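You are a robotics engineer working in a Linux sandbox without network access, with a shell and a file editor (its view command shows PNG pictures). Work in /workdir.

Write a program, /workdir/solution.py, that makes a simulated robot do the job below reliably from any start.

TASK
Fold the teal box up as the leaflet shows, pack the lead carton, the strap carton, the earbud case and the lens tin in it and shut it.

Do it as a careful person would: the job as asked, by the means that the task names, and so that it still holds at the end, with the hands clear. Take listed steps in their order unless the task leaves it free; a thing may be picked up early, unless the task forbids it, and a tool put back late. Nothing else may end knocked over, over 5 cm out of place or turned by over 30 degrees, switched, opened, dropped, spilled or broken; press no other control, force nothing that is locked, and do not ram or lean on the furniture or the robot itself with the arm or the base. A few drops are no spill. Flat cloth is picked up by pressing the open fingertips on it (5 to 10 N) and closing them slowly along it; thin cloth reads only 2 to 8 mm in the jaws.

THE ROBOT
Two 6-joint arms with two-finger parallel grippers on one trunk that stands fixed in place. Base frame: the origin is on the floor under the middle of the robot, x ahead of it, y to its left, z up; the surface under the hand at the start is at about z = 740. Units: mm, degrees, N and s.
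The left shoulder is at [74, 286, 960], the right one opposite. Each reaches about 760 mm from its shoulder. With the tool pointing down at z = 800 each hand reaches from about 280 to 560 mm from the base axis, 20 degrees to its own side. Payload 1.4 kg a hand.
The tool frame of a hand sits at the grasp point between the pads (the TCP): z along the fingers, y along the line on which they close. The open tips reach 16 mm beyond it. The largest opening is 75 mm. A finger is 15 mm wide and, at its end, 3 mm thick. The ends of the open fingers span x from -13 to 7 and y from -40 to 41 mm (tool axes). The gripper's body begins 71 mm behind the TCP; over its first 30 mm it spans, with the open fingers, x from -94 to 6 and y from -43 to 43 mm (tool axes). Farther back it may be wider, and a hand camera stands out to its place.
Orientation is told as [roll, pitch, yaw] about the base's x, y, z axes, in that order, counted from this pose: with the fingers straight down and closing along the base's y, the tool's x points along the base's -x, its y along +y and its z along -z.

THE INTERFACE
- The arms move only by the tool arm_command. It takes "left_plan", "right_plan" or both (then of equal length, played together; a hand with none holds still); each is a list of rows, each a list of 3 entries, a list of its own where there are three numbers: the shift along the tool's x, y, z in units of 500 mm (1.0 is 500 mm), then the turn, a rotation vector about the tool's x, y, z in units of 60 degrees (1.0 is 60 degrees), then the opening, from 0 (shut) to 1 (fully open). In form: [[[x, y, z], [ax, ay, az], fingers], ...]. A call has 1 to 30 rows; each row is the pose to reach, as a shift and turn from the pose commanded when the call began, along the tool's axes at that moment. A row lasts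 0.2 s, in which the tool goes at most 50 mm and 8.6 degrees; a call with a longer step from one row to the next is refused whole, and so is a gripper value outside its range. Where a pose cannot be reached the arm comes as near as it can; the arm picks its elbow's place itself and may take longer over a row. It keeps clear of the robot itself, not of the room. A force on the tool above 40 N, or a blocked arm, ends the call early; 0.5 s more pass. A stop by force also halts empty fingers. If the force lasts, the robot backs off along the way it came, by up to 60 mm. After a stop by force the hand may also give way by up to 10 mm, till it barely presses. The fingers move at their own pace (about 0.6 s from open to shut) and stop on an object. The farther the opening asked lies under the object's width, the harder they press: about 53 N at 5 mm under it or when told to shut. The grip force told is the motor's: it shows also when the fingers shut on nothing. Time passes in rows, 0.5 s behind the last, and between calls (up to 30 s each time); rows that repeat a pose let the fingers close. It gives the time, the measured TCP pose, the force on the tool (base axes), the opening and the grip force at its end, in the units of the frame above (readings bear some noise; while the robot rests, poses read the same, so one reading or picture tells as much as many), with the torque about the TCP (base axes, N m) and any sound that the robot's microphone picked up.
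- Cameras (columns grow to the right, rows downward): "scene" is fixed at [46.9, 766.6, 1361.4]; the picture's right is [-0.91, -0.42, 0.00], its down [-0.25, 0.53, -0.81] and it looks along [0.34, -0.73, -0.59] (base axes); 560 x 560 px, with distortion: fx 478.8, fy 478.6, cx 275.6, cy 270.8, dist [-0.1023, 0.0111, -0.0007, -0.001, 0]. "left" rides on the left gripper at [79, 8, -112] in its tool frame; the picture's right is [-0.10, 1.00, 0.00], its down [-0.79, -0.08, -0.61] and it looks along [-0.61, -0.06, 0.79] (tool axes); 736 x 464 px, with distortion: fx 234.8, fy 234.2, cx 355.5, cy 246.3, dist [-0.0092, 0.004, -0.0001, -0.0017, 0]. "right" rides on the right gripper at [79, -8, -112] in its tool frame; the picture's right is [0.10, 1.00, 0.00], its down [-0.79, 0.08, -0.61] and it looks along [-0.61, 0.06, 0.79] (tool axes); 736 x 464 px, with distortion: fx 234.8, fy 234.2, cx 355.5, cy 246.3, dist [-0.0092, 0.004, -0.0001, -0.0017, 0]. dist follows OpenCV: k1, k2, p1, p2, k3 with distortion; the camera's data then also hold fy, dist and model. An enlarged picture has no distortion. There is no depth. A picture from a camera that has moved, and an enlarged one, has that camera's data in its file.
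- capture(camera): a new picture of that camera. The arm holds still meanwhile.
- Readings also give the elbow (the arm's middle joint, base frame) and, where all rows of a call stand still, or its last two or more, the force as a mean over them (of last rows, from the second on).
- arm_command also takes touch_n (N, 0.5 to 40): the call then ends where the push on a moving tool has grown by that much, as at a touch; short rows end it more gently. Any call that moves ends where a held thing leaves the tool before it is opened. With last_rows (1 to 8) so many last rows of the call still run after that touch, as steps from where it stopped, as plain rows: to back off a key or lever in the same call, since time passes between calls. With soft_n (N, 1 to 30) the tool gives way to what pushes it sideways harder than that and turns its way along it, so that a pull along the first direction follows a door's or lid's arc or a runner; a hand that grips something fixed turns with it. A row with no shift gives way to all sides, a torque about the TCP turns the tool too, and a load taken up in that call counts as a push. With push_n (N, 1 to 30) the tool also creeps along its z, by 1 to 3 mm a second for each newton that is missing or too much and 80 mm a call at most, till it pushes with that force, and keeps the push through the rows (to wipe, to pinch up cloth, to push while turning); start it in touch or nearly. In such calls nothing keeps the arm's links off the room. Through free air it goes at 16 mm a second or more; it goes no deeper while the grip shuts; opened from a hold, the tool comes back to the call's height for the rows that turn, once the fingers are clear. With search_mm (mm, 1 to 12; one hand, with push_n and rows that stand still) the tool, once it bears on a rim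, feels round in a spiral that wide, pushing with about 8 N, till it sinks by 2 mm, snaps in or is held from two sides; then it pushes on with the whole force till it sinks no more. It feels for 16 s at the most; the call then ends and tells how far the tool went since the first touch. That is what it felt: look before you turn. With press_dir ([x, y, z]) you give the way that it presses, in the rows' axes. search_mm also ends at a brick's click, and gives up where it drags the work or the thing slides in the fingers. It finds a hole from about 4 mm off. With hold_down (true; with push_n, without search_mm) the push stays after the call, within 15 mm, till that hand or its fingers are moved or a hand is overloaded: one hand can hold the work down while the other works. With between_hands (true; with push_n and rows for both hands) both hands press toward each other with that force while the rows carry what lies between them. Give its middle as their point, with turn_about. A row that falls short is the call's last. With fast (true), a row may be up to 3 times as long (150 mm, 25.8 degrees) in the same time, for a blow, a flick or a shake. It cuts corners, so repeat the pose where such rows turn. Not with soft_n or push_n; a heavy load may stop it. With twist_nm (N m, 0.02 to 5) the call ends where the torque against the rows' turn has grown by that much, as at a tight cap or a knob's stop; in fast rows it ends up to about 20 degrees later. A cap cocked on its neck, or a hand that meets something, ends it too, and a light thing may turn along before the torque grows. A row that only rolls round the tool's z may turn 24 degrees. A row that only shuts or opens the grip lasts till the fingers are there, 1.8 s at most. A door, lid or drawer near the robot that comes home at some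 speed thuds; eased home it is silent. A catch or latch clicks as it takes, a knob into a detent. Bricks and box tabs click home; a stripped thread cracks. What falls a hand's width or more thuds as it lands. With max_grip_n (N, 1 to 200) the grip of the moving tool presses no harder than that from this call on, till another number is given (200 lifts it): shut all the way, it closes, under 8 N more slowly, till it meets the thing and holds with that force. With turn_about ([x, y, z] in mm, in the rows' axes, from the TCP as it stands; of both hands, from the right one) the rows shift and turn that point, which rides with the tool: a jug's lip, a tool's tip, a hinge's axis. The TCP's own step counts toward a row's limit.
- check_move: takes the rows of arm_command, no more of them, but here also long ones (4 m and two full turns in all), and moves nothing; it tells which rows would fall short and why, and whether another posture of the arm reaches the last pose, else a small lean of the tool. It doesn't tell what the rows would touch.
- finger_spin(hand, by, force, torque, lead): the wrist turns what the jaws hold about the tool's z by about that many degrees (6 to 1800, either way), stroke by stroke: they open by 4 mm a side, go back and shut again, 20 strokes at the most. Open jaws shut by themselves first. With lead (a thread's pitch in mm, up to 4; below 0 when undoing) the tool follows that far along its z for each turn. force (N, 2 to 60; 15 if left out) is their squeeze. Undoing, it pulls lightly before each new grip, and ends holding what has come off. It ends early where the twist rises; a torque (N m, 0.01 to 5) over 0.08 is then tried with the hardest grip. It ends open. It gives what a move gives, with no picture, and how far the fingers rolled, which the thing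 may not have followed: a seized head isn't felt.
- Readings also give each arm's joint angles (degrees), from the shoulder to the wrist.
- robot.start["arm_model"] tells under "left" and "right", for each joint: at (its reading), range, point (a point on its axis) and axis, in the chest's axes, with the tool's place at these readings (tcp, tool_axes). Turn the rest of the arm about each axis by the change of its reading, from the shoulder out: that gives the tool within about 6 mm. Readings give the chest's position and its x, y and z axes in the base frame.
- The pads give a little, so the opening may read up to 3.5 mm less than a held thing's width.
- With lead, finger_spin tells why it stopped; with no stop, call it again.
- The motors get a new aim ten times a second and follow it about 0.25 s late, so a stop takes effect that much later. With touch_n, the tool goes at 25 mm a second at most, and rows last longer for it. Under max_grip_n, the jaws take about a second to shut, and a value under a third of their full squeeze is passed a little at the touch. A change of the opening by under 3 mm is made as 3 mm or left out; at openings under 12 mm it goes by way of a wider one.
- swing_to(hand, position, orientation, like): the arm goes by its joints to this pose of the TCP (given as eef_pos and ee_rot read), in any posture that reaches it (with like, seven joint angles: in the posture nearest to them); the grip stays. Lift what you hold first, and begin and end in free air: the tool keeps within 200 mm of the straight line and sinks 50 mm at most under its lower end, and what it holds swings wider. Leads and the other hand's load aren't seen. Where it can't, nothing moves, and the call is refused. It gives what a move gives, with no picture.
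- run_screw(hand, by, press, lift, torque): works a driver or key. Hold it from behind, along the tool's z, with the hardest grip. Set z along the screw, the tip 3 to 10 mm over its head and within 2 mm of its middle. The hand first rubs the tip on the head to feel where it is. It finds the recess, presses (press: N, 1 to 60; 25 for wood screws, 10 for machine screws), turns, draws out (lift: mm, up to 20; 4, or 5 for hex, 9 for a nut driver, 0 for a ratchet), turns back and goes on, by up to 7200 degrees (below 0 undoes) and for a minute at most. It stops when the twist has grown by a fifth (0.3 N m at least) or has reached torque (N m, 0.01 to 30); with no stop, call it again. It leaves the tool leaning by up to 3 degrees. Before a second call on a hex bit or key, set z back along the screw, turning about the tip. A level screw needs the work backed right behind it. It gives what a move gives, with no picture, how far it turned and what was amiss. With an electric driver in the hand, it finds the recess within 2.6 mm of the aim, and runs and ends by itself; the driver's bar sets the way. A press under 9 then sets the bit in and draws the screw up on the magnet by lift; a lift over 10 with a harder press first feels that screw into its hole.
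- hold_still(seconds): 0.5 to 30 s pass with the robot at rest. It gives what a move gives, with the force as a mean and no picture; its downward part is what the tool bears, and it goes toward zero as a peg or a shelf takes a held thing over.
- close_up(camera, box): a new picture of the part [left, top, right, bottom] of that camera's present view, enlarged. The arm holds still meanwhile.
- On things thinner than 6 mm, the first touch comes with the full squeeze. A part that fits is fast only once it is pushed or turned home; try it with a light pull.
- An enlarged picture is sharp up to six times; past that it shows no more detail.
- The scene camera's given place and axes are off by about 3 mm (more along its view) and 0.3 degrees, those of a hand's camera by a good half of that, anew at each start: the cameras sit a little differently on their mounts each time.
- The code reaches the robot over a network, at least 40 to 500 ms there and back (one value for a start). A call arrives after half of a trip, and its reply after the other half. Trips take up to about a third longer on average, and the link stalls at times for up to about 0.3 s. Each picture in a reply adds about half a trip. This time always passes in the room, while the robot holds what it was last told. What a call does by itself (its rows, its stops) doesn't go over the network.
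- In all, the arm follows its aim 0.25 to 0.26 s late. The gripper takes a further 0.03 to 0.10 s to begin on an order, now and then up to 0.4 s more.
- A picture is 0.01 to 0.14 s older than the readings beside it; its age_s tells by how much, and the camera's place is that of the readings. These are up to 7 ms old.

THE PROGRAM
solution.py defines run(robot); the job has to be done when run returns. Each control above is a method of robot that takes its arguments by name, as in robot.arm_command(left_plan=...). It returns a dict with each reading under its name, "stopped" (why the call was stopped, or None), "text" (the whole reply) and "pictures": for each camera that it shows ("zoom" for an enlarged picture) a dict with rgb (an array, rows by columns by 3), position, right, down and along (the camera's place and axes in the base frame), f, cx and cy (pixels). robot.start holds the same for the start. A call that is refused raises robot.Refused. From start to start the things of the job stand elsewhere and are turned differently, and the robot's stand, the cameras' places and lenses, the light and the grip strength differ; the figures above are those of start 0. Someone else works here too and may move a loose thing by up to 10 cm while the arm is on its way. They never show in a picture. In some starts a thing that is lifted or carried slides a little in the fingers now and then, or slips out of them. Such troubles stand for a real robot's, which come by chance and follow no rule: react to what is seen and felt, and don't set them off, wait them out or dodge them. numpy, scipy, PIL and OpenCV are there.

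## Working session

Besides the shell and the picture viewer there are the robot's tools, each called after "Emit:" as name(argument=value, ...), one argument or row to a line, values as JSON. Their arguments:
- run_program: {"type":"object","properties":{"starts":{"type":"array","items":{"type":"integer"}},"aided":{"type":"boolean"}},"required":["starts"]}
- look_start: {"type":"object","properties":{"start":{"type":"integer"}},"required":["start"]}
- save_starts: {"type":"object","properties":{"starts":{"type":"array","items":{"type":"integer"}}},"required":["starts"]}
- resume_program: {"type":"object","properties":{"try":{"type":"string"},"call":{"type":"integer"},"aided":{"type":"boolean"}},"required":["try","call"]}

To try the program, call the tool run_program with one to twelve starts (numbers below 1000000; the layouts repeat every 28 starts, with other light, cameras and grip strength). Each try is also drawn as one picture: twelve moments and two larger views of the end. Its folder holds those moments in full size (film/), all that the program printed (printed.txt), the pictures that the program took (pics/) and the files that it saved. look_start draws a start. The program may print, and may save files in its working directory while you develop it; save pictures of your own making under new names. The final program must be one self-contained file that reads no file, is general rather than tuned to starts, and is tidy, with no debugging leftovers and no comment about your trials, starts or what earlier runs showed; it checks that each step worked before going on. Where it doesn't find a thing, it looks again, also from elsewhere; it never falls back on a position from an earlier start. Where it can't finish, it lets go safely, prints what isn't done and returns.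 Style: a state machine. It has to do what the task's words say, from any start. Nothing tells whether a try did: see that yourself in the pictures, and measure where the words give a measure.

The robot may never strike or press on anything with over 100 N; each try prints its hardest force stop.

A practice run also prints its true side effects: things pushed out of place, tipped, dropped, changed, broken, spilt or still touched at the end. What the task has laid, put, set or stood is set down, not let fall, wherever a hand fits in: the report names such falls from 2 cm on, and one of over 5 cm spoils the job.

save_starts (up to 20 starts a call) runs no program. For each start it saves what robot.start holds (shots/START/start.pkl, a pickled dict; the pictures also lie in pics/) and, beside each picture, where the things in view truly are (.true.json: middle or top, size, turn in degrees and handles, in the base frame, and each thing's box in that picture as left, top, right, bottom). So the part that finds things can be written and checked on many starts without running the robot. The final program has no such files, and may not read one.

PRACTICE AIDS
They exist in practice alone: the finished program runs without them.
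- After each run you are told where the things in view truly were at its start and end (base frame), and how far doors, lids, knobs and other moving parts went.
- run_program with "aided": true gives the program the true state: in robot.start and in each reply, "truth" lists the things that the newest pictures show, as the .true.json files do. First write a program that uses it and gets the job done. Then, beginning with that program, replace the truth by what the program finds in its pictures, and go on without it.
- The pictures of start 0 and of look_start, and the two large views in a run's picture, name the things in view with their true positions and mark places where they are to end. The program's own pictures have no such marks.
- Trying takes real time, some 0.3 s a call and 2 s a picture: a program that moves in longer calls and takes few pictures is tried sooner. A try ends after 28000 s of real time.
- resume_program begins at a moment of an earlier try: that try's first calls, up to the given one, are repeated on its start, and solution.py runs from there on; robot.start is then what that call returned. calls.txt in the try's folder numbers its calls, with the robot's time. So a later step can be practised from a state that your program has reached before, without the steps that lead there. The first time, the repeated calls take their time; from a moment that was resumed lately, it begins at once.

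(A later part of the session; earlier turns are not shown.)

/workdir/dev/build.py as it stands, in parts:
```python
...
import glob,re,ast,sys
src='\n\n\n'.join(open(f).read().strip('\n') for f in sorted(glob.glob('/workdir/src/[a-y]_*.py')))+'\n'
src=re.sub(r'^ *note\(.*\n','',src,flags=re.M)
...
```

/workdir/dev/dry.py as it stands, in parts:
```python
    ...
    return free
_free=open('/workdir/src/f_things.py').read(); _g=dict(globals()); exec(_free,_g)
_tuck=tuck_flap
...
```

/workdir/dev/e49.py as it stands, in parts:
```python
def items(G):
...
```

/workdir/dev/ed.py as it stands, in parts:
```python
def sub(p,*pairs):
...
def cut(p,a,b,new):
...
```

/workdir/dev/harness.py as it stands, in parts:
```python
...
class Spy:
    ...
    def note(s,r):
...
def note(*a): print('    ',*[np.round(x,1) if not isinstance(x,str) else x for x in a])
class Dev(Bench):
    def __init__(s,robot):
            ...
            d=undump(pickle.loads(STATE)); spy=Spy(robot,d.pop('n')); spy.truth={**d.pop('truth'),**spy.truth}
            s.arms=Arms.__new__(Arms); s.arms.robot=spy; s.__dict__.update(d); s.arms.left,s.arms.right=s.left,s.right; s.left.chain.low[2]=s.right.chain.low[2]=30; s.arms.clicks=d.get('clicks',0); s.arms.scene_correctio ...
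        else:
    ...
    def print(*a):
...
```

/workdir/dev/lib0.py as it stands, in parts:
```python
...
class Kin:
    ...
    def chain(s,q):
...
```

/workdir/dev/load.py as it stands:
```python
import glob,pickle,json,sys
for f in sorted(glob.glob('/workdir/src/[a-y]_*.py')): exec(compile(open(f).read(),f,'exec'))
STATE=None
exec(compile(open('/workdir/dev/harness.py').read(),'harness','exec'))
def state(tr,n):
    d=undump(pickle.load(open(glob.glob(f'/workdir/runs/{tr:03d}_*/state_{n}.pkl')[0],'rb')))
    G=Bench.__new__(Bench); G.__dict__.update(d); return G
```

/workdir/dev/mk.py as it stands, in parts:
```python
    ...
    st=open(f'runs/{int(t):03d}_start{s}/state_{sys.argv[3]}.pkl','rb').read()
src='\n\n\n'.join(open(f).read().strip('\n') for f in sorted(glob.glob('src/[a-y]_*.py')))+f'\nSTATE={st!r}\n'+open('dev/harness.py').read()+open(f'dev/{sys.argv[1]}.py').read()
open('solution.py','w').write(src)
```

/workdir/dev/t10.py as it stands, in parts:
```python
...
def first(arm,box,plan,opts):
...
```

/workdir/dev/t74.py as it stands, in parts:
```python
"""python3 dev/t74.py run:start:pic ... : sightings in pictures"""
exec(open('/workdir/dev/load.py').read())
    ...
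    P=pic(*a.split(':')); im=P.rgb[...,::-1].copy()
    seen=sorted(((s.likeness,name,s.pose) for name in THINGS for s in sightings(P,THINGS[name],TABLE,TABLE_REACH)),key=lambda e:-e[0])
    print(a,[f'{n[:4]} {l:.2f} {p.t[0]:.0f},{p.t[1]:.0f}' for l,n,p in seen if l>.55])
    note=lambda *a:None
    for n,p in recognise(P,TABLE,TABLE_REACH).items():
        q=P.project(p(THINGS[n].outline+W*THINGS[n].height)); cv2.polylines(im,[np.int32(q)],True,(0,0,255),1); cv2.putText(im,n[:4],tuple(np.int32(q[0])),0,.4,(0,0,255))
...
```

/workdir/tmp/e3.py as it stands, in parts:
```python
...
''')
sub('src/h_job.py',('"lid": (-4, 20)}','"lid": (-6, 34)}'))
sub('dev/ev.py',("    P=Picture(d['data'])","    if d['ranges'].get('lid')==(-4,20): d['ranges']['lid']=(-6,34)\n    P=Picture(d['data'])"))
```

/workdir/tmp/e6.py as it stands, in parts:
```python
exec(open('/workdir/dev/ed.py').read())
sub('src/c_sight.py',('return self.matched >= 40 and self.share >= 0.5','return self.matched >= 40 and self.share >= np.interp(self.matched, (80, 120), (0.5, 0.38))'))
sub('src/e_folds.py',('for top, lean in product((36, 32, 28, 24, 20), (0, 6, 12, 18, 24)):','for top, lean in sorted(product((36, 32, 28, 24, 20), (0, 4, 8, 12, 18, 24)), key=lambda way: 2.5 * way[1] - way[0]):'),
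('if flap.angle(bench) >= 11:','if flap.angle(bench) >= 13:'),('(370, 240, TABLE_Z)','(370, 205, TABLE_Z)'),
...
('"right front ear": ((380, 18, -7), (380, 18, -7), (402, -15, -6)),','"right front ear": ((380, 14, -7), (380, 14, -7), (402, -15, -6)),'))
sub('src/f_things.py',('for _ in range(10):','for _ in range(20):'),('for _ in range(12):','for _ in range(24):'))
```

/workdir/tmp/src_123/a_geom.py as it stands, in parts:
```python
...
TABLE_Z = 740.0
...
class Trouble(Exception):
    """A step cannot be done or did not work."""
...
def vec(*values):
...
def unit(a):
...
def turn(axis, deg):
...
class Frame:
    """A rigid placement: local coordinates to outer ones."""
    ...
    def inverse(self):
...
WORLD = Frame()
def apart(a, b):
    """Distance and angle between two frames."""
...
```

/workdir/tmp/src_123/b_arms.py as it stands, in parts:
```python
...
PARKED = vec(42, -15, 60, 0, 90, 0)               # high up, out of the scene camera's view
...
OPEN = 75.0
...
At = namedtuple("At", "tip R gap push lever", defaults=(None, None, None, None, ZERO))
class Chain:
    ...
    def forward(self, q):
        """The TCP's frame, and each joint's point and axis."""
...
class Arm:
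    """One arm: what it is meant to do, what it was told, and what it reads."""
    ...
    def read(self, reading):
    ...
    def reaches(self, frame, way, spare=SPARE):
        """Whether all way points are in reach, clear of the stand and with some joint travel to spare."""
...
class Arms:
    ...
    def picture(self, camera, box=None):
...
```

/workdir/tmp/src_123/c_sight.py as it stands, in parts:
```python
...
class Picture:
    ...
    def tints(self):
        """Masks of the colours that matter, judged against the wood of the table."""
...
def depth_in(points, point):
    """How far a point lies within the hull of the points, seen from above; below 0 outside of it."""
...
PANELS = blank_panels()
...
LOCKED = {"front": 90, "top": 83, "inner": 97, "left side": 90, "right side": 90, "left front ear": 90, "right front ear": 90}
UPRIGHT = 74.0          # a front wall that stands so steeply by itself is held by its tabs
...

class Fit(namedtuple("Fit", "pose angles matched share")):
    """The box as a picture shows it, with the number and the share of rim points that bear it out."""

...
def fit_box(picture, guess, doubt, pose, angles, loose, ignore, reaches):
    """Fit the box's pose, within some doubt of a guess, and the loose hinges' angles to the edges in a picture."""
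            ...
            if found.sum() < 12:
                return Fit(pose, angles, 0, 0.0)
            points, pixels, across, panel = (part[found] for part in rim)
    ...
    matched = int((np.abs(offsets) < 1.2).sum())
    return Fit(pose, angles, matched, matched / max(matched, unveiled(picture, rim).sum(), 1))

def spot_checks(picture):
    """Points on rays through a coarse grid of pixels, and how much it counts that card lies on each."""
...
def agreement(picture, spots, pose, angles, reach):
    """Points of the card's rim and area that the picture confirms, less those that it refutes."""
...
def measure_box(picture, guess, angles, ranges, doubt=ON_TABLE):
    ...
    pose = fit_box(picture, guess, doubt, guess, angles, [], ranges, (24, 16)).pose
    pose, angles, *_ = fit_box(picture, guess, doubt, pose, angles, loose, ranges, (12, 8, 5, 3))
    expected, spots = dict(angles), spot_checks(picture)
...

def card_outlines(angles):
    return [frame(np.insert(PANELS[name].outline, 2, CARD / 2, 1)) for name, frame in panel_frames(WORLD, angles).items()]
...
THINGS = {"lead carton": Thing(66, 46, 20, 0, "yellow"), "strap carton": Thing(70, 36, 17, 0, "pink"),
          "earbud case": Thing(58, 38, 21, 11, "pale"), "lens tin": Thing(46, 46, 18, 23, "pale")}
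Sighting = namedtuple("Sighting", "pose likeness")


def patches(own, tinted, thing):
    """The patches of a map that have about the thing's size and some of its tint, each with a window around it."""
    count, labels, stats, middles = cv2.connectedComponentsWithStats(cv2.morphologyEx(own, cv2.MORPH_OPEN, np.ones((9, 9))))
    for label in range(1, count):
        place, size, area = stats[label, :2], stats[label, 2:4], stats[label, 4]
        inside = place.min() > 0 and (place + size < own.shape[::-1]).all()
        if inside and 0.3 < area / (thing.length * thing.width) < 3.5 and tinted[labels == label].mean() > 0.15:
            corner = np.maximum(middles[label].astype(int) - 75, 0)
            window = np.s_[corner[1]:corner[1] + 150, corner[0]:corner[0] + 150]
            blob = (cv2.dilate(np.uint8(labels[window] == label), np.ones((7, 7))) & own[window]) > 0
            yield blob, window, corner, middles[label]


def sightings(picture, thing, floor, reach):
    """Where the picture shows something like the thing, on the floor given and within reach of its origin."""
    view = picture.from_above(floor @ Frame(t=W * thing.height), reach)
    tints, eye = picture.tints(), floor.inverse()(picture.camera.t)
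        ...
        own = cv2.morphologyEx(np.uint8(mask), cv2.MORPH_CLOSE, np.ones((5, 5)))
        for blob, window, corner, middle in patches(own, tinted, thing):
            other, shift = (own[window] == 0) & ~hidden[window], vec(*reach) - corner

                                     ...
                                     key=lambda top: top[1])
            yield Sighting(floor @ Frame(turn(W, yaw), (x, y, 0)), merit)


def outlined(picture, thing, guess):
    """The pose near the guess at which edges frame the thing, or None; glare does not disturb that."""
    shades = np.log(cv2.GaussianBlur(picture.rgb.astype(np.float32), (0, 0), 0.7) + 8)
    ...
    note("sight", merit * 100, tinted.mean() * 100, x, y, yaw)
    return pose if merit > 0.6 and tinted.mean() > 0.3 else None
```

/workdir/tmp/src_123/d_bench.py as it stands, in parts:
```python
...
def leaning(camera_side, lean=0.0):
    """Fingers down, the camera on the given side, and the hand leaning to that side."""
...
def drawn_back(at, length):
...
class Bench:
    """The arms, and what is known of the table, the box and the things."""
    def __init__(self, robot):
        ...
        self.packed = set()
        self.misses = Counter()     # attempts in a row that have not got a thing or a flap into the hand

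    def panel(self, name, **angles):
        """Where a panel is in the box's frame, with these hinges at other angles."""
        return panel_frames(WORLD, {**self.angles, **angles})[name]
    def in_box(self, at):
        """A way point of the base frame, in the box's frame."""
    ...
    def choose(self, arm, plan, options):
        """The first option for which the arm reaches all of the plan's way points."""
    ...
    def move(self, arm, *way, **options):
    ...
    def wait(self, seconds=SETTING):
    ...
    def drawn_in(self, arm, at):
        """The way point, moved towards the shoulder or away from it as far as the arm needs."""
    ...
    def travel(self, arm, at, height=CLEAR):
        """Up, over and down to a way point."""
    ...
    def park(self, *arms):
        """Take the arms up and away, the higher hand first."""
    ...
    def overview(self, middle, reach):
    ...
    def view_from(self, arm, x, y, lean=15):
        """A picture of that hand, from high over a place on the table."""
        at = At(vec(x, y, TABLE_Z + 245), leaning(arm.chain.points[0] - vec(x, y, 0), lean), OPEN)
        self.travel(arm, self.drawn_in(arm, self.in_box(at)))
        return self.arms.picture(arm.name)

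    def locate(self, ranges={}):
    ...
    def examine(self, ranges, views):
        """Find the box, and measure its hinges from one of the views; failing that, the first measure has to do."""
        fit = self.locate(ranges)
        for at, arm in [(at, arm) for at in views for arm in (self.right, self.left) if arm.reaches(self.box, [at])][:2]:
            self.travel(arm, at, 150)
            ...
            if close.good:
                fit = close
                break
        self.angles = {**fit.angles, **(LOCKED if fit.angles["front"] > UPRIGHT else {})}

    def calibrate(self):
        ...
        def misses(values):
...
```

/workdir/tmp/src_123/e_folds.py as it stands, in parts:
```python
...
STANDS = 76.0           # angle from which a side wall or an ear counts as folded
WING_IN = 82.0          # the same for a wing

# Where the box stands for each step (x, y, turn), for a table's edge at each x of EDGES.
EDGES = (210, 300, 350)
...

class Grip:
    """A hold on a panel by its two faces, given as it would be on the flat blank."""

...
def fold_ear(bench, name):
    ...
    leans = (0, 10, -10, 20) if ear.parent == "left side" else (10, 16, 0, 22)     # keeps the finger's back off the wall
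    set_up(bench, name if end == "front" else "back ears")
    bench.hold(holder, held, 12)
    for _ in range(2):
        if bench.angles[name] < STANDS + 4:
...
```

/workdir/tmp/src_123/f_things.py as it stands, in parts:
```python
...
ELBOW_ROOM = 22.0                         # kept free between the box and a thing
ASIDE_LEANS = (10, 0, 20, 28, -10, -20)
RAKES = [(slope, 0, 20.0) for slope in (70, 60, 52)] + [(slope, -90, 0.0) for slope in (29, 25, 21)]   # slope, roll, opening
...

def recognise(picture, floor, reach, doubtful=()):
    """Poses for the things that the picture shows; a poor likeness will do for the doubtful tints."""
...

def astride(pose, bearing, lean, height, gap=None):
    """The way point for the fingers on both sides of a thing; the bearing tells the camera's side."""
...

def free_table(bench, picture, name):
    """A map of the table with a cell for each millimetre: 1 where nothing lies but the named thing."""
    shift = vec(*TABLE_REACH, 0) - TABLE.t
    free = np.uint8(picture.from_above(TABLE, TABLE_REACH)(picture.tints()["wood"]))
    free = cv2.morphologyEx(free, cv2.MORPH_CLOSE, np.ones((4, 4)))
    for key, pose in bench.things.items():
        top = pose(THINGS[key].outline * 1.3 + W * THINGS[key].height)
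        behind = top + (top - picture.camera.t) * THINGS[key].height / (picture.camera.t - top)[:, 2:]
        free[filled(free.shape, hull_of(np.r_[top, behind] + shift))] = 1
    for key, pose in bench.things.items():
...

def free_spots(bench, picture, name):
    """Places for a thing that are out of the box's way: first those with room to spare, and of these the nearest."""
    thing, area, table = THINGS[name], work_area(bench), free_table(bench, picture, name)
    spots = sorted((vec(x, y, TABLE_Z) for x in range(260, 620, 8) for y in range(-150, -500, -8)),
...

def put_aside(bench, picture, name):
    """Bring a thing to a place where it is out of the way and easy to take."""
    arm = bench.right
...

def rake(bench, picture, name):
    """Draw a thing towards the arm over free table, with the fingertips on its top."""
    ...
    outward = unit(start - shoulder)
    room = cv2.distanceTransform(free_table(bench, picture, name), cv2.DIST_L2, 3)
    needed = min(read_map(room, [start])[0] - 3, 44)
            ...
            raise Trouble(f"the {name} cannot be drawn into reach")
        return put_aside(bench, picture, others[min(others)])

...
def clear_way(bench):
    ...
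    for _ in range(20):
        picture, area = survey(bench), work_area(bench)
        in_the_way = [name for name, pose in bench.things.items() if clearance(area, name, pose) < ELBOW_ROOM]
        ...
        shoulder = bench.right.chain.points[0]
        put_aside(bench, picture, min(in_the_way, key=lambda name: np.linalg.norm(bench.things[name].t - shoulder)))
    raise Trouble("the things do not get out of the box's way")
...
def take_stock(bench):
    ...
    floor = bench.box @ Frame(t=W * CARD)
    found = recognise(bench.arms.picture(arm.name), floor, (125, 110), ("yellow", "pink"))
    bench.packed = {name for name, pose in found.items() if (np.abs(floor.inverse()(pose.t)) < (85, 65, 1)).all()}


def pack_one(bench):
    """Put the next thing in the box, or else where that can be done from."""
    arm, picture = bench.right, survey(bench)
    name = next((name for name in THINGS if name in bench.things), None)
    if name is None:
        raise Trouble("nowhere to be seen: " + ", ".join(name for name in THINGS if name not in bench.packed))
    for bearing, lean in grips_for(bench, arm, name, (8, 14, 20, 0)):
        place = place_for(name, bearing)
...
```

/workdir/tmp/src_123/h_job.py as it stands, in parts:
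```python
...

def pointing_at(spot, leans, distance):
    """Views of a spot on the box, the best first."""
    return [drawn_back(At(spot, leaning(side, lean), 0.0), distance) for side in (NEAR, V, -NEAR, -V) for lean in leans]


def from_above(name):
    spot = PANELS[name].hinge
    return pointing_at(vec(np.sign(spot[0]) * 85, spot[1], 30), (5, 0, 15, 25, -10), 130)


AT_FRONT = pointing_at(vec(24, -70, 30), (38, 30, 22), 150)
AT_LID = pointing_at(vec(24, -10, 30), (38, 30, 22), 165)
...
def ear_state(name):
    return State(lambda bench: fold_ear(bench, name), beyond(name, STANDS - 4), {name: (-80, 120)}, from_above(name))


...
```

View /workdir/tmp/a.png

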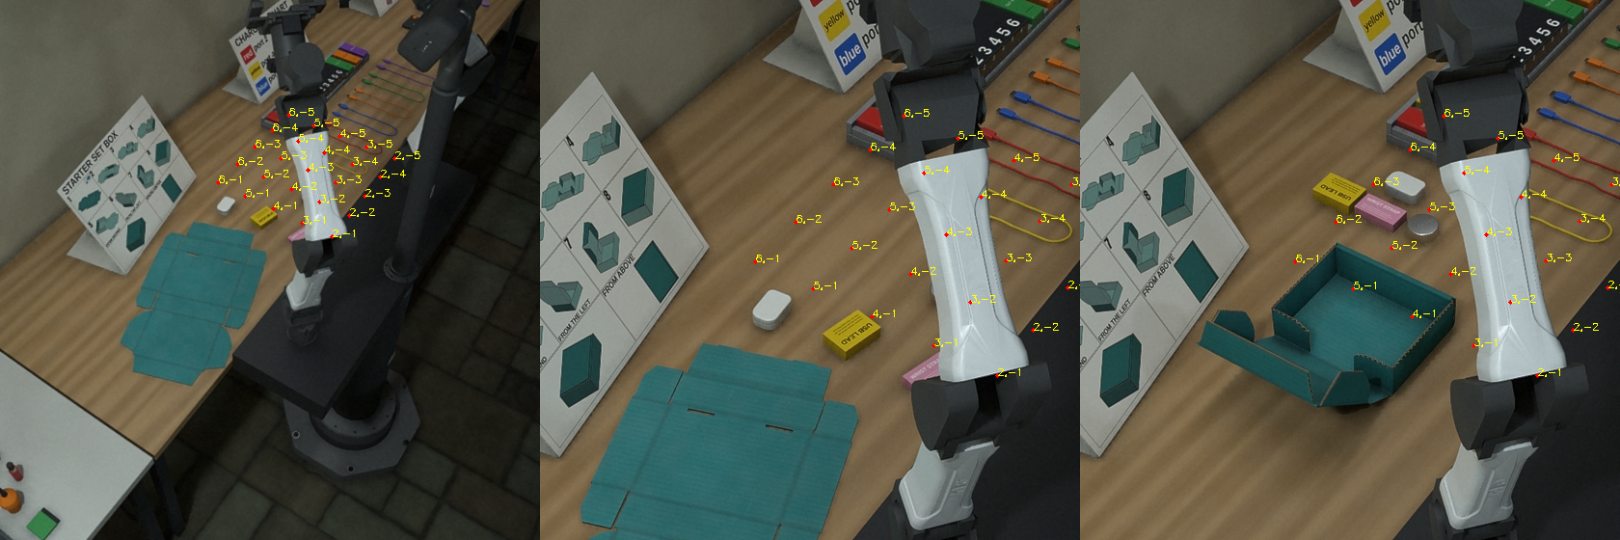

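```bash
cd /workdir && cat > dev/t83.py <<'E'
exec(open('/workdir/dev/load.py').read())
cams={}
for f in glob.glob('runs/1[12]*_start*/pics/000_scene.json')+glob.glob('shots/*/pics/000_scene.json'):
    s=int(f.split('/')[1].split('start')[-1]); cams[s]=vec(*json.load(open(f))['position'])
st=pickle.load(open('shots/0/start.pkl','rb')); L,Rr=Arm('left',st),Arm('right',st)
print('ranges',L.chain.low,L.chain.high); print(L.chain.forward(PARKED)[1].round(),L.chain.forward(PARKED)[0].t)
grid=vec(*[(x,y,740) for x in range(250,620,30) for y in range(-420,420,30)])
def hidden(arm,q,cam):
    tcp,pts,_=arm.chain.forward(q); line=np.r_[pts,[tcp.t]]
    balls=np.concatenate([np.linspace(a,b,8) for a,b in zip(line,line[1:])])
    d=grid-cam; d/=np.linalg.norm(d,axis=1)[:,None]; r=balls-cam
    t=d@r.T; dist=np.sqrt(np.maximum((r**2).sum(1)-t**2,0))
    return ((dist<48)&(t>0)).any(1).mean()
if __name__=='__main__':
    for s in sorted(cams): print(s,cams[s].round().astype(int),f'{hidden(L,PARKED,cams[s]):.2f}/{hidden(Rr,PARKED,cams[s]):.2f}',end=' | ')
    res=[]
    for q in product((-90,-60,-30,0,20,42,60,80),(-60,-45,-30,-15,0),(40,60,90,120,150)):
        q=vec(*q,0,90,0)
        if (q<L.chain.low+4).any() or (q>L.chain.high-4).any(): continue
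        h=[hidden(L,q,c) for c in cams.values()]; res.append((np.mean(h),np.max(h),q[:3],L.chain.forward(q)[0].t))
    res.sort(key=lambda e:e[0]); print()
    for r in res[:25]: print(f'{r[0]:.3f} {r[1]:.2f}',r[2],r[3].round())
E
python3 dev/t83.py
```

```text
ranges [-148.  -88.   30.  -88.    2. -118.] [173. 118. 175.  88. 178. 118.]
[[  60.  300.  919.]
 [  75.  287.  960.]
 [  24.  332. 1215.]
 [ 121.  245. 1431.]
 [ 140.  228. 1511.]
 [ 179.  193. 1508.]] [ 270.8  110.2 1569.6]
0 [  47  767 1361] 0.00/0.00 | 1 [ 289  706 1585] 0.00/0.00 | 2 [ 154  939 1814] 0.00/0.00 | 3 [ 290  953 1354] 0.00/0.00 | 4 [ 113  853 1808] 0.00/0.00 | 5 [  38  642 1631] 0.02/0.00 | 6 [ 349 -741 1402] 0.00/0.00 | 7 [ 224 -618 1668] 0.00/0.00 | 8 [ 231  709 1599] 0.00/0.00 | 9 [ 351  592 1588] 0.00/0.00 | 10 [-203 1343 1843] 0.02/0.00 | 11 [ 276  630 1688] 0.00/0.00 | 12 [ 353  678 1587] 0.00/0.00 | 13 [ 180  877 1381] 0.00/0.00 | 14 [ 354  871 1350] 0.00/0.00 | 15 [ -47  880 1863] 0.04/0.00 | 16 [ 213  927 1372] 0.00/0.00 | 17 [ 375  621 1669] 0.00/0.00 | 18 [ 252  602 1596] 0.00/0.00 | 19 [  79 1287 2084] 0.00/0.00 | 20 [  30 -747 1929] 0.00/0.04 | 21 [ 126 1075 1598] 0.00/0.00 | 22 [ 164  678 1622] 0.00/0.00 | 23 [ 314  599 1668] 0.00/0.00 | 24 [ 205 1001 1446] 0.00/0.00 | 25 [ 325  534 1592] 0.00/0.00 | 26 [ -95 1320 1867] 0.00/0.00 | 27 [ 168  548 1661] 0.00/0.00 | 28 [ 110 1055 1614] 0.00/0.00 | 34 [ 106  661 1418] 0.00/0.00 | 35 [ 232  773 1334] 0.00/0.00 | 46 [ 366  768 1396] 0.00/0.00 | 48 [ -39  878 1367] 0.01/0.00 | 54 [ 141  767 1410] 0.00/0.00 | 56 [ 243  632 1560] 0.00/0.00 | 62 [ 118  507 1578] 0.00/0.00 | 63 [  93 1024 1567] 0.00/0.00 | 76 [ -44  820 1445] 0.01/0.00 | 96 [ 318  737 1528] 0.00/0.00 | 97 [ 162  839 1414] 0.00/0.00 | 98 [ 341  831 1409] 0.00/0.00 | 99 [ 285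  751 1557] 0.00/0.00 | 100 [ 108  807 1494] 0.00/0.00 | 101 [ 371  760 1554] 0.00/0.00 | 102 [ 114  604 1562] 0.00/0.00 | 103 [ 386  863 1486] 0.00/0.00 | 104 [-342 1061 2157] 0.22/0.00 | 105 [-119 1395 1754] 0.00/0.00 | 106 [ 258  850 1481] 0.00/0.00 | 107 [ -71 1007 1581] 0.00/0.00 | 
0.000 0.00 [-60. -60.  40.] [-135.  -37. 1543.]
0.000 0.00 [-60. -60.  60.] [ -52.  105. 1577.]
0.000 0.00 [-60. -45.  40.] [ -52.  105. 1629.]
0.000 0.00 [-30. -60.  40.] [-277.  105. 1543.]
0.000 0.00 [-30. -60.  60.] [-134.  188. 1577.]
0.000 0.00 [-30. -45.  40.] [-135.  188. 1629.]
0.000 0.00 [-30. -45.  60.] [  11.  272. 1620.]
0.000 0.00 [  0. -60.  40.] [-330.  300. 1543.]
0.000 0.00 [  0. -60.  60.] [-165.  300. 1577.]
0.000 0.00 [  0. -45.  40.] [-165.  300. 1629.]
0.000 0.00 [  0. -45.  60.] [   4.  300. 1620.]
0.000 0.00 [ 20. -60.  40.] [-306.  433. 1543.]
0.000 0.00 [ 20. -60.  60.] [-151.  377. 1577.]
0.000 0.00 [ 20. -45.  40.] [-151.  377. 1629.]
0.000 0.00 [ 42. -60.  40.] [-229.  561. 1543.]
0.000 0.01 [-60. -45.  60.] [  32.  251. 1620.]
0.000 0.01 [-30. -30.  40.] [  22.  278. 1669.]
0.000 0.01 [ 60. -60.  40.] [-135.  638. 1543.]
0.000 0.01 [-60. -60.  90.] [  70.  317. 1520.]
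0.000 0.01 [  0. -30.  40.] [  17.  300. 1669.]
0.000 0.02 [ 20. -45.  60.] [   7.  319. 1620.]
0.001 0.03 [-30. -60.  90.] [  78.  310. 1520.]
0.001 0.04 [-90. -60.  40.] [  60.  -90. 1543.]
0.001 0.04 [-60. -30.  40.] [  38.  262. 1669.]
0.001 0.04 [-90. -60.  60.] [  60.   75. 1577.]
```

```bash
cd /workdir && cat dev/ed.py; cat > tmp/edit1.py <<'E'
exec(open('/workdir/dev/ed.py').read())
def rep(f,a,b):
    p='/workdir/src/'+f; s=open(p).read(); assert s.count(a)==1,(f,a,s.count(a)); open(p,'w').write(s.replace(a,b))
# --- fits keep their picture; ears from both pictures
rep('c_sight.py','class Fit(namedtuple("Fit", "pose angles matched share")):','class Fit(namedtuple("Fit", "picture pose angles matched share")):')
rep('c_sight.py','return Fit(pose, angles, 0, 0.0)','return Fit(picture, pose, angles, 0, 0.0)')
rep('c_sight.py','return Fit(pose, angles, matched,','return Fit(picture, pose, angles, matched,')
rep('c_sight.py','    pose, angles, *_ = fit_box(','    _, pose, angles, *_ = fit_box(')
rep('c_sight.py','''def card_outlines(angles):''','''def agreed_angle(fits, name, low, high):
    """The angle of a hinge that several pictures bear out best; one alone may show its panel edge-on."""
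    angles = np.arange(low, high + 1, 2.0)
    merits = [[agreement(fit.picture, spots, fit.pose, {**fit.angles, name: angle}, 3) for angle in angles]
              for fit in fits for spots in [spot_checks(fit.picture)]]
    return angles[np.sum(merits, 0).argmax()]


def card_outlines(angles):''')
rep('d_bench.py','''        fit = self.locate(ranges)
        for at, arm in''','''        fits = [self.locate(ranges)]
        for at, arm in''')
rep('d_bench.py','''                fit = close
                break
        self.angles = {**fit.angles, **(LOCKED if fit.angles["front"] > UPRIGHT else {})}
''','''                fits.append(close)
                break
        ears = {name: agreed_angle(fits, name, *ranges[name]) for name in ranges if name.endswith("ear")}
        note("ears", *ears.values())
        self.angles = {**fits[-1].angles, **ears, **(LOCKED if fits[-1].angles["front"] > UPRIGHT else {})}
''')
rep('d_bench.py','''        at = At(vec(x, y, TABLE_Z + 245), leaning(arm.chain.points[0] - vec(x, y, 0), lean), OPEN)
        self.travel(arm, self.drawn_in(arm, self.in_box(at)))
''','''        home = unit((arm.chain.points[0] - vec(x, y, 0)) * (1, 1, 0))
        views = [self.in_box(At(vec(x, y, TABLE_Z + 245) + home * nearer, leaning(home, lean + more), OPEN))
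                 for more in (0, 6, 12, 18) for nearer in (0, 30, -30)]
        self.travel(arm, self.choose(arm, lambda at: [at], views))
''')
views='''def pointing_at(spot, leans, distance):
    """Views of a spot on the box, the best first."""
    return [drawn_back(At(spot, leaning(side, lean), 0.0), distance) for side in (NEAR, V, -NEAR, -V) for lean in leans]


def from_above(name):
    spot = PANELS[name].hinge
    return pointing_at(vec(np.sign(spot[0]) * 85, spot[1], 30), (5, 0, 15, 25, -10), 130)


'''
rep('h_job.py',views,'')
rep('e_folds.py','class Grip:\n',views+'class Grip:\n')
rep('e_folds.py','''"back ears")
    bench.hold(holder''','''"back ears")
    bench.examine({name: EAR}, from_above(name))
    bench.hold(holder''')
rep('e_folds.py','''WING_IN = 82.0          # the same for a wing
''','''WING_IN = 82.0          # the same for a wing
EAR = (-80, 120)        # the angles at which an ear may be found
''')
rep('h_job.py','''beyond(name, STANDS - 4), {name: (-80, 120)}, from_above(name))''','''beyond(name, STANDS - 4),
                 {name: EAR, PANELS[name].parent: (56, 104)}, from_above(name))''')
# --- things
rep('c_sight.py','Sighting = namedtuple("Sighting", "pose likeness")','Sighting = namedtuple("Sighting", "name pose likeness")')
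rep('c_sight.py','''def sightings(picture, thing, floor, reach):
    """Where the picture shows something like the thing, on the floor given and within reach of its origin."""
''','''def sightings(picture, name, floor, reach):
    """Where the picture shows something like a thing, on the floor given and within reach of its origin."""
    thing = THINGS[name]
''')
rep('c_sight.py','yield Sighting(floor @','yield Sighting(name, floor @')
s=open('/workdir/src/f_things.py').read()
a=s.index('def recognise('); b=s.index('def astride(')
s=s[:a]+'''def recognise(seen, doubtful=()):
    """The best of the sightings for each thing; a poor likeness will do for the doubtful tints."""
    found = {}
    for sighting in sorted(seen, key=lambda sighting: -sighting.likeness):
        if (sighting.likeness > (0.35 if THINGS[sighting.name].tint in doubtful else 0.75) and sighting.name not in found
                and all(apart(sighting.pose, other.pose)[0] > 25 for other in found.values())):
            found[sighting.name] = sighting
    note("seen", *[f"{name[:4]} {own.likeness:.2f}" for name, own in found.items()])
    return found


def survey(bench):
    """Find the things that are not yet packed, and return the pictures taken for that.

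    Things that lie close together or half hidden are known by their outlines, where they were last seen.
    The right hand's camera looks for those that are not sure, and for those at which the hand has just missed.
    """
    loose, floor = [name for name in THINGS if name not in bench.packed], bench.box(card_outlines(bench.angles)[0])

    def seen_in(picture):
        seen = [sighting for name in loose for sighting in sightings(picture, name, TABLE, TABLE_REACH)]
        for name in set(loose) & set(bench.things):
            pose = outlined(picture, THINGS[name], bench.things[name], 0.85)
            seen.append(Sighting(name, pose, SURE) if pose else Sighting(name, bench.things[name], 0.78))
        return [sighting for sighting in seen if not (bench.packed and depth_in(floor, sighting.pose.t) > 0)]

    pictures = [bench.overview(TABLE.t, (260, 280, 60))]
    seen = [sighting._replace(likeness=min(sighting.likeness, 0.8)) if bench.misses[sighting.name] % 2 else sighting
            for sighting in seen_in(pictures[0])]
    for place in VIEWPOINTS:
        if sum(sighting.likeness >= SURE for sighting in recognise(seen).values()) == len(loose):
            break
        pictures.append(bench.view_from(bench.right, *place))
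        seen += seen_in(pictures[-1])
    bench.things = {name: sighting.pose for name, sighting in recognise(seen).items()}
    bench.park(bench.right)
    return pictures


def sight(bench, arm, name):
    """Find a thing in a picture of the hand, close to where it is thought to be."""
    pose = outlined(bench.arms.picture(arm.name), THINGS[name], bench.things.pop(name), 0.6)
    if pose is None:
        raise Trouble(f"the {name} is no longer where it was")
    bench.things[name] = pose


'''+s[b:]
open('/workdir/src/f_things.py','w').write(s)
rep('f_things.py','''ASIDE_LEANS = ''','''SURE = 0.84                               # likeness from which a thing counts as found
ASIDE_LEANS = ''')
rep('c_sight.py','''def outlined(picture, thing, guess):
    """The pose near the guess at which edges frame the thing, or None; glare does not disturb that."""''','''def outlined(picture, thing, guess, least):
    """The pose near the guess at which edges frame at least that share of the thing, or None; glare does not disturb that."""''')
rep('c_sight.py','merit > 0.6 and tinted.mean()','merit > least and tinted.mean()')
rep('f_things.py','''def free_table(bench, picture, name):
    """A map of the table with a cell for each millimetre: 1 where nothing lies but the named thing."""
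    shift = vec(*TABLE_REACH, 0) - TABLE.t
    free = np.uint8(picture.from_above(TABLE, TABLE_REACH)(picture.tints()["wood"]))
    free = cv2.morphologyEx(free, cv2.MORPH_CLOSE, np.ones((4, 4)))
    for key, pose in bench.things.items():
        top = pose(THINGS[key].outline * 1.3 + W * THINGS[key].height)
        behind = top + (top - picture.camera.t) * THINGS[key].height / (picture.camera.t - top)[:, 2:]
''','''def free_table(bench, pictures, name):
    """A map of the table with a cell for each millimetre: 1 where nothing lies but the named thing."""
    shift, eye = vec(*TABLE_REACH, 0) - TABLE.t, pictures[0].camera.t
    wood = [picture.from_above(TABLE, TABLE_REACH)(picture.tints()["wood"]) for picture in pictures]
    free = cv2.morphologyEx(np.uint8(np.any(wood, 0)), cv2.MORPH_CLOSE, np.ones((4, 4)))
    for key, pose in bench.things.items():
        top = pose(THINGS[key].outline * 1.3 + W * THINGS[key].height)
        behind = top + (top - eye) * THINGS[key].height / (eye - top)[:, 2:]
''')
E
echo
```

```text
def sub(p,*pairs):
    p='/workdir/'+p; s=open(p).read()
    for a,b in pairs:
        assert a in s,(p,a)
        s=s.replace(a,b)
    open(p,'w').write(s)
def cut(p,a,b,new):
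    p='/workdir/'+p; s=open(p).read(); i=s.index(a); j=s.index(b,i+1) if b else len(s)
    open(p,'w').write(s[:i]+new+s[j:])
```

```bash
cd /workdir && cat >> tmp/edit1.py <<'E'
rep('f_things.py','''cv2.MORPH_CLOSE, np.ones((4, 4)))
''','''cv2.MORPH_CLOSE, np.ones((4, 4)))
    free[:, :max(int(bench.edge - 15 + shift[0]), 0)] = 0
''')
rep('f_things.py','def free_spots(bench, picture, name):','def free_spots(bench, pictures, name):')
rep('f_things.py','work_area(bench), free_table(bench, picture, name)','work_area(bench), free_table(bench, pictures, name)')
cut('src/f_things.py','def put_aside(','def rake(','''def put_aside(bench, pictures, name):
    """Bring a thing to a place where it is out of the way and easy to take; the hand looks for one if need be."""
    arm = bench.right
    grips = grips_for(bench, arm, name, ASIDE_LEANS)
    if not grips:
        return rake(bench, pictures, name)
    for steepest in (14, 14, 28):
        for spot in free_spots(bench, pictures, name):
            for bearing, lean in grips[:8]:
                pose = Frame(turn(W, 180 - bearing), spot)
                if arm.reaches(WORLD, [astride(pose, bearing, own, height) for own in (lean, steepest) for height in (BITE, 70)]):
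                    pick_up(bench, arm, name, bearing, lean)
                    bench.arms.move(WORLD, {arm: [astride(pose, bearing, lean, 38)]}, speed=25)
                    return set_down(bench, arm, name, bench.box.inverse() @ pose, bearing, lean)
        pictures = [*pictures, bench.view_from(arm, *VIEWPOINTS[min(len(pictures), 2) - 1])]
    raise Trouble(f"there is no room for the {name}")


''')
s=open('/workdir/src/f_things.py').read()
for a,b in (('def rake(bench, picture, name)','def rake(bench, pictures, name)'),('free_table(bench, picture, name), cv2','free_table(bench, pictures, name), cv2'),
  ('return put_aside(bench, picture, others','return put_aside(bench, pictures, others'),('picture, area = survey(bench)','pictures, area = survey(bench)'),
  ('put_aside(bench, picture, min(','put_aside(bench, pictures, min('),('    put_aside(bench, picture, name)\n','    put_aside(bench, pictures, name)\n')):
    assert s.count(a)==1,a; s=s.replace(a,b)
open('/workdir/src/f_things.py','w').write(s)
rep('f_things.py','''    found = recognise(bench.arms.picture(arm.name), floor, (125, 110), ("yellow", "pink"))
    bench.packed = {name for name, pose in found.items() if (np.abs(floor.inverse()(pose.t)) < (85, 65, 1)).all()}
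''','''    picture = bench.arms.picture(arm.name)
    found = recognise([sighting for name in THINGS for sighting in sightings(picture, name, floor, (125, 110))], ("yellow", "pink"))
    bench.packed = {name for name, own in found.items() if (np.abs(floor.inverse()(own.pose.t)) < (85, 65, 1)).all()}
''')
rep('f_things.py','''    """Put the next thing in the box, or else where that can be done from."""
    arm, picture = bench.right, survey(bench)
    name = next((name for name in THINGS if name in bench.things), None)
    if name is None:
        raise Trouble("nowhere to be seen: " + ", ".join(name for name in THINGS if name not in bench.packed))
''','''    """Put the next thing in the box, or else where that can be done from; one that keeps failing has to wait."""
    arm, pictures = bench.right, survey(bench)
    if not bench.things:
        raise Trouble("nowhere to be seen: " + ", ".join(name for name in THINGS if name not in bench.packed))
    name = min((name for name in THINGS if name in bench.things), key=lambda name: bench.turns[name] // 3)
    bench.turns[name] += 1
''')
rep('d_bench.py','''into the hand

''','''into the hand
        self.turns = Counter()      # attempts to pack each thing

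''')
cut('src/c_sight.py','def patches(','def sightings(','''def patches(own, tinted, thing):
    """The cells of a map's patches that have about the thing's size and some of its tint, and how far to trust each."""
    count, labels, stats, _ = cv2.connectedComponentsWithStats(cv2.morphologyEx(own, cv2.MORPH_OPEN, np.ones((9, 9))))
    for label in range(1, count):
        place, size, area = stats[label, :2], stats[label, 2:4], stats[label, 4] / (thing.length * thing.width)
        inside = place.min() > 0 and (place + size < own.shape[::-1]).all()
        if inside and 0.3 < area < 3.5 and tinted[labels == label].mean() > 0.15:
            cells = np.argwhere(labels == label)[:, ::-1]
            yield cells, 1.0
            if thing.tint == "pale" and area > 1.5:     # the two pale things may lie side by side
                along = (cells - cells.mean(0)) @ np.linalg.eigh(np.cov(cells.T))[1][:, -1]
                yield from ((cells[side * along > 0], 0.92) for side in (-1, 1))


''')
rep('c_sight.py','''        for blob, window, corner, middle in patches(own, tinted, thing):
''','''        for cells, trust in patches(own, tinted, thing):
            middle, patch = cells.mean(0), np.zeros_like(own)
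            patch[cells[:, 1], cells[:, 0]] = 1
            corner = np.maximum(middle.astype(int) - 75, 0)
            window = np.s_[corner[1]:corner[1] + 150, corner[0]:corner[0] + 150]
            blob = (cv2.dilate(patch[window], np.ones((7, 7))) & own[window]) > 0
''')
rep('c_sight.py','(x, y, 0)), merit)\n','(x, y, 0)), merit * trust)\n')
sub('dev/harness.py',("s.misses=Counter(","s.turns=Counter(); s.misses=Counter("))
sub('dev/t74.py',("sightings(P,THINGS[name],TABLE,TABLE_REACH)),key","sightings(P,name,TABLE,TABLE_REACH)),key"),
   ("for n,p in recognise(P,TABLE,TABLE_REACH).items():","for n,(_,p,_) in recognise([s for name in THINGS for s in sightings(P,name,TABLE,TABLE_REACH)]).items():"))
E
python3 tmp/edit1.py && cat runs/123_start99/printed.txt | head -3; ls runs/123_start99/pics | grep png | tail -32 | tr '\n' ' '; cat dev/t71.py dev/dry.py
```

```text
Trouble in 'pack the things': nowhere to be seen: earbud case, lens tin.
Trouble in 'pack the things': nowhere to be seen: earbud case, lens tin.
Trouble in 'pack the things': nowhere to be seen: earbud case, lens tin.
841_right.png 864_scene.png 865_zoom.png 868_right.png 870_zoom.png 873_right.png 876_right.png 879_right.png 882_right.png 885_right.png 889_right.png 912_scene.png 913_zoom.png 916_right.png 918_zoom.png 921_right.png 924_right.png 927_right.png 930_right.png 933_right.png 937_right.png 959_scene.png 960_zoom.png 963_left.png 967_right.png 972_right.png 982_right.png 983_right.png 987_zoom.png 990_right.png 993_right.png 996_right.png """recognise on the survey pictures of runs; saves results under a tag"""
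exec(open('/workdir/dev/load.py').read())
import json,sys,os
note=lambda *a:None
def pic(p):
    j=json.load(open(p[:-4]+'.json')); j['rgb']=cv2.imread(p)[...,::-1].copy()
    return Picture(j)
out={}
part=int(sys.argv[2])
for d in sorted(glob.glob('/workdir/runs/1[12]?_start*'))[part::2]:
    fs=sorted(glob.glob(d+'/pics/*_zoom.png'),key=lambda f:int(os.path.basename(f).split('_')[0]))
    keys=Counter()
    js={f:json.load(open(f[:-4]+'.json')) for f in fs}
    for f in fs: keys[(js[f]['f'],js[f]['cx'],js[f]['cy'])]+=1
    if not keys: continue
    key,n=keys.most_common(1)[0]
    if n<5: continue
    own=[f for f in fs if (js[f]['f'],js[f]['cx'],js[f]['cy'])==key]
    for f in own[:3]+own[6:7]+own[-4:-3]:
        P=pic(f)
        seen=sorted(((s.likeness,name,s.pose) for name in THINGS for s in sightings(P,THINGS[name],TABLE,TABLE_REACH)),key=lambda e:-e[0])
        found={}
        for l,name,pose in seen:
            if l>.5 and name not in found and all(apart(pose,o[1])[0]>25 for o in found.values()): found[name]=(l,pose)
        out[f]={n:(l,*p.t[:2],p.yaw) for n,(l,p) in found.items()}
pickle.dump(out,open(f'/workdir/tmp/rec_{sys.argv[1]}_{part}.pkl','wb')); print(len(out))
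"""kinematic dry run: the arms go where they aim, things follow; python3 dev/dry.py start..."""
import os,sys
starts=[int(a) for a in sys.argv[1:] if a.isdigit()]; QUIET='-q' in sys.argv
__name__='x'; exec(open('/workdir/dev/t31.py').read())
if QUIET:
    def note(*a): pass
rows=[0]
def call(self,control,**a):
    rows[0]+=max([len(v)*.2+.7 for k,v in a.items() if k.endswith('_plan')]+[a.get('seconds',0)])
    for arm in (self.left,self.right):
        arm.joints=arm.aim; arm.reading=arm.chain.forward(arm.aim)[0]; arm.opening=max(arm.gap,8.0 if state.startswith('lock') else 2.0); arm.force=-arm.load[:3]
    self.clicks+=.2
    return {'stopped':None,'text':''}
def balls(arm,q):
    tcp,p,_=arm.chain.forward(q); segs=[(p[2],p[3],35),(p[3],tcp(vec(0,0,-100)),35),(tcp(vec(0,0,-70)),tcp.t,15),(tcp(vec(0,0,-112)),tcp(vec(79,0,-112)),20),(tcp(vec(0,0,-85)),tcp(vec(-70,0,-85)),30)]
    return np.array([(*(a+(b-a)*s),r) for a,b,r in segs for s in np.linspace(0,1,4)]),np.hypot(*(p[5]-p[0])[:2])
_play=Arms.play; NEAREST={}
def play(self,steps,**o):
    if '-c' in sys.argv:
      n=max(map(len,steps.values()))
      for k in list(range(0,n,3))+[n-1]:
        (a,r1),(b,r2)=(balls(arm,steps[arm][min(k,len(steps[arm])-1)][0] if arm in steps else arm.aim) for arm in (self.left,self.right))
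        d=(np.linalg.norm(a[:,None,:3]-b[None,:,:3],axis=2)-a[:,None,3]-b[None,:,3]).min()
        if d<35 or min(r1,r2)<70:
            key=(state,'/'.join(f.name for f in __import__('traceback').extract_stack()[-5:-1])); NEAREST[key]=min(NEAREST.get(key,(999,)),(round(d),round(min(r1,r2))))
    _play(self,steps,**o)
Arms.play=play
Arms.call=call; Arms.picture=lambda s,*a:None
Bench.check_grip=staticmethod(lambda *a:None)
Bench.look=lambda s,*a,**k:None
Bench.calibrate=lambda s:None
def _loc(s,*a,**k):
    if hasattr(s,'on'): s.box=Frame(s.box.R,s.box.t+.7*(s.box(s.tip(s.left))-s.on)*(1,1,0)); del s.on
    s.park(s.left,s.right)
Bench.locate=_loc
_po=Bench.press_on
def _press(s,arm,at,f):
    r=_po(s,arm,at,f)
    if sys._getframe(1).f_code.co_name=='slide': s.on=s.box(s.tip(arm))
    return r
Bench.press_on=_press
def survey(b):
    b.park(b.left,b.right); b.things={k:v for k,v in b.things.items() if k not in b.packed}; return b.scene
def sight(*a): pass
_pick=pick_up
def pick_up(b,arm,name,bearing,lean):
    LOG.append(f'{name[:4]}{lean}')
    try: _pick(b,arm,name,bearing,lean)
    except Trouble as t:
        if 'properly' not in str(t): raise
        b.arms.move(WORLD,{arm:[astride(b.things[name],bearing,lean,35)]})
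def take_stock(b):
    b.travel(b.right, b.drawn_in(b.right, At(vec(0, 0, 100), leaning(NEAR, 5), OPEN)), 100)
    b.packed={k for k,p in b.things.items() if (np.abs(b.box.inverse()(p.t))<(85,65,9)).all()}|b.packed
_rake=rake; _note=note
def rake(b,p,name):
    global note
    got=[]; note=lambda *a:got.append(a)
    try: _rake(b,p,name)
    finally: note=_note
    for a in got:
        if a[0]=='rake' and a[1]==name: b.things[name]=Frame(t=a[4]*(.4 if a[3][1] else 1))@b.things[name]; LOG.append(f'RAKE-{name[:4]}{a[2]}{a[3]}{a[4][:2].round()}')
def free_table(b,picture,name):
    shift=vec(*TABLE_REACH,0)-TABLE.t; free=FREE.copy()
    for o in card_outlines(b.angles): free[filled(free.shape,(b.box(o)+shift)[:,:2])]=0
    for key,pose in b.things.items():
        if key!=name: free[filled(free.shape,hull_of(pose(THINGS[key].outline*1.1)+shift))]=0
    return free
_free=open('/workdir/src/f_things.py').read(); _g=dict(globals()); exec(_free,_g)
_tuck=tuck_flap
def tuck_flap(b,t): _tuck(b,t); return True
def look_from(G,state):
    if STATES[state].views:
        c=[(k,arm) for k,at in enumerate(STATES[state].views) for arm in (G.right,G.left) if arm.reaches(G.box,[at])]
        if not c: LOG.append('NOVIEW '+state); return
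        if c[0][0]: LOG.append(f'{short(state)[-4:]}:{c[0][0]}{c[0][1].name[0]}')
        G.travel(c[0][1],STATES[state].views[c[0][0]],150); G.park(c[0][1])
    if '-p' in sys.argv: G.pinches*=9
ims=[]
for s in starts:
    class Fake: start=pickle.load(open(f'/workdir/shots/{s}/start.pkl','rb')); Refused=KeyError
    T=truth(s); G=Bench(Fake); b=T['teal box']; G.box=Frame.on_table(*b['centre'][:2],b['yaw']); rows[0]=0; LOG=[]
    G.things={n:Frame.on_table(*T[n]['centre'][:2],T[n]['yaw']) for n in THINGS}
    FREE=_g['free_table'](G,G.scene,None); shift=vec(*TABLE_REACH,0)-TABLE.t
    for pose in G.things.values(): cv2.circle(FREE,tuple((pose.t+shift)[:2].astype(int)),46,1,-1)
    FREE|=cv2.dilate(np.uint8(G.scene.from_above(TABLE,TABLE_REACH)(G.scene.teal>.25)),np.ones((15,15)))
    ys=[t['centre'][1] for n,t in T.items() if 'plug' in n or n=='yellow lead']; lim=max(ys+[-520])+(20 if any(n=='yellow lead' for n in T) else 70)
    FREE[int(lim+shift[1]):,:int(600+shift[0])]=1; FREE[:int(lim+shift[1])]=0
    state='find the box'; tries=Counter()
    try:
        while state:
            STATES[state].action(G); G.locate(); look_from(G,state); tries[state]+=1
            if tries[state]>3: raise Trouble('again and again')
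            if state=='turn the box round': G.angles['right side']=55
            if state=='find the box': FREE[:,:max(0,int(G.edge+shift[0]))]=0
            if state=='fold the near side wall': keep=dict(G.things)
            if not QUIET: print('==',state,round(rows[0]))
            state=following(G,state)
        for k,v in NEAREST.items(): print('   ',k,v)
        NEAREST.clear(); print(s,'ok edge',G.edge,round(lim),round(rows[0]),*LOG)
    except Trouble as t:
        import traceback; print(s,'edge',G.edge,'FAIL',state,t,[f'{f.name}' for f in traceback.extract_tb(t.__traceback__)][1:-1],*LOG)
```

```bash
cd /workdir && cat > tmp/edit2.py <<'E'
exec(open('/workdir/dev/ed.py').read())
cut('src/f_things.py','    for steepest in (14, 14, 28):','def rake(','''    for last_resort in (False, True):
        for spot in free_spots(bench, pictures + [bench.view_from(arm, *VIEWPOINTS[0])] if last_resort else pictures, name):
            for bearing, lean in grips[:8]:
                pose, leans = Frame(turn(W, 180 - bearing), spot), (lean, max(lean, 14) if last_resort else 14)
                if arm.reaches(WORLD, [astride(pose, bearing, own, height) for own in leans for height in (BITE, 70)]):
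                    pick_up(bench, arm, name, bearing, lean)
                    bench.arms.move(WORLD, {arm: [astride(pose, bearing, lean, 38)]}, speed=25)
                    return set_down(bench, arm, name, bench.box.inverse() @ pose, bearing, lean)
    raise Trouble(f"there is no room for the {name}")


''')
sub('dev/t71.py',("sightings(P,THINGS[name],","sightings(P,name,"))
sub('dev/dry.py',("return b.scene\n","return [b.scene]\n"),("FREE=_g['free_table'](G,G.scene,None)","G.edge=135; FREE=_g['free_table'](G,[G.scene],None); G.edge=None"),
  ("Bench.locate=_loc\n","Bench.locate=_loc\nBench.examine=lambda s,r,v:look_at(s,v)\ndef look_at(G,views):\n    G.locate(); at,arm=next((at,arm) for at in views for arm in (G.right,G.left) if arm.reaches(G.box,[at])); G.travel(arm,at,150); G.park(arm)\n_vf=Bench.view_from\ndef _view(s,*a): LOG.append('VIEW'); return _vf(s,*a)\nBench.view_from=_view\n"))
E
python3 tmp/edit2.py; python3 dev/t74.py 123:99:870 123:99:873 123:99:876 123:99:879 123:99:882 123:99:885; cat dev/dryall.sh
```

```text
123:99:870 ['stra 0.98 420,-238', 'stra 0.98 420,-238', 'lead 0.96 343,-237', 'lead 0.96 343,-237', 'earb 0.90 552,-237', 'lens 0.78 558,-240', 'earb 0.78 505,-232', 'lens 0.68 656,-356', 'lens 0.66 707,-358', 'earb 0.65 552,-238', 'lead 0.63 677,-466', 'lead 0.63 677,-466', 'lens 0.63 494,-234']
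123:99:873 ['lead 0.92 359,-223', 'stra 0.92 439,-225', 'stra 0.92 439,-225', 'earb 0.89 575,-234', 'earb 0.83 523,-229', 'lead 0.79 358,-222', 'lens 0.77 584,-234', 'lens 0.74 516,-228', 'earb 0.58 575,-233']
123:99:876 ['stra 0.92 444,-221', 'stra 0.92 444,-221', 'lead 0.92 364,-218', 'earb 0.89 585,-228', 'earb 0.84 532,-224', 'lens 0.77 592,-227', 'lead 0.73 364,-218', 'lens 0.72 524,-222', 'lead 0.63 751,-444', 'lead 0.63 751,-444', 'earb 0.59 585,-228']
123:99:879 ['earb 0.90 552,-211', 'earb 0.82 506,-208', 'lens 0.78 560,-214', 'lens 0.72 496,-207', 'lead 0.67 700,-425', 'lead 0.66 699,-412', 'earb 0.63 687,-328', 'earb 0.61 553,-212']
123:99:882 ['stra 0.95 458,-239', 'stra 0.95 458,-239', 'lead 0.90 376,-238', 'earb 0.90 604,-243', 'lead 0.84 377,-237', 'earb 0.83 547,-241', 'lens 0.77 612,-243', 'lens 0.70 540,-239', 'lead 0.65 793,-456', 'lead 0.65 793,-456', 'earb 0.60 604,-243']
123:99:885 ['stra 0.94 422,-213', 'stra 0.94 422,-213', 'lead 0.93 344,-209', 'earb 0.90 554,-221', 'earb 0.82 503,-216', 'lens 0.80 563,-223', 'earb 0.74 771,-510', 'lens 0.74 502,-217', 'earb 0.64 678,-339', 'lead 0.62 700,-432', 'lead 0.62 702,-432', 'earb 0.62 554,-222']
(python3 dev/dry.py -q 0 1 2 3 4 5 6 7 8 9 10 11 12 13 > tmp/d1.txt 2>&1 & python3 dev/dry.py -q 14 15 16 17 18 19 20 21 22 23 24 25 26 27 > tmp/d2.txt 2>&1; wait; cat tmp/d1.txt tmp/d2.txt | sed 's/lead8 stra8 earb8 lens14/./')
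```

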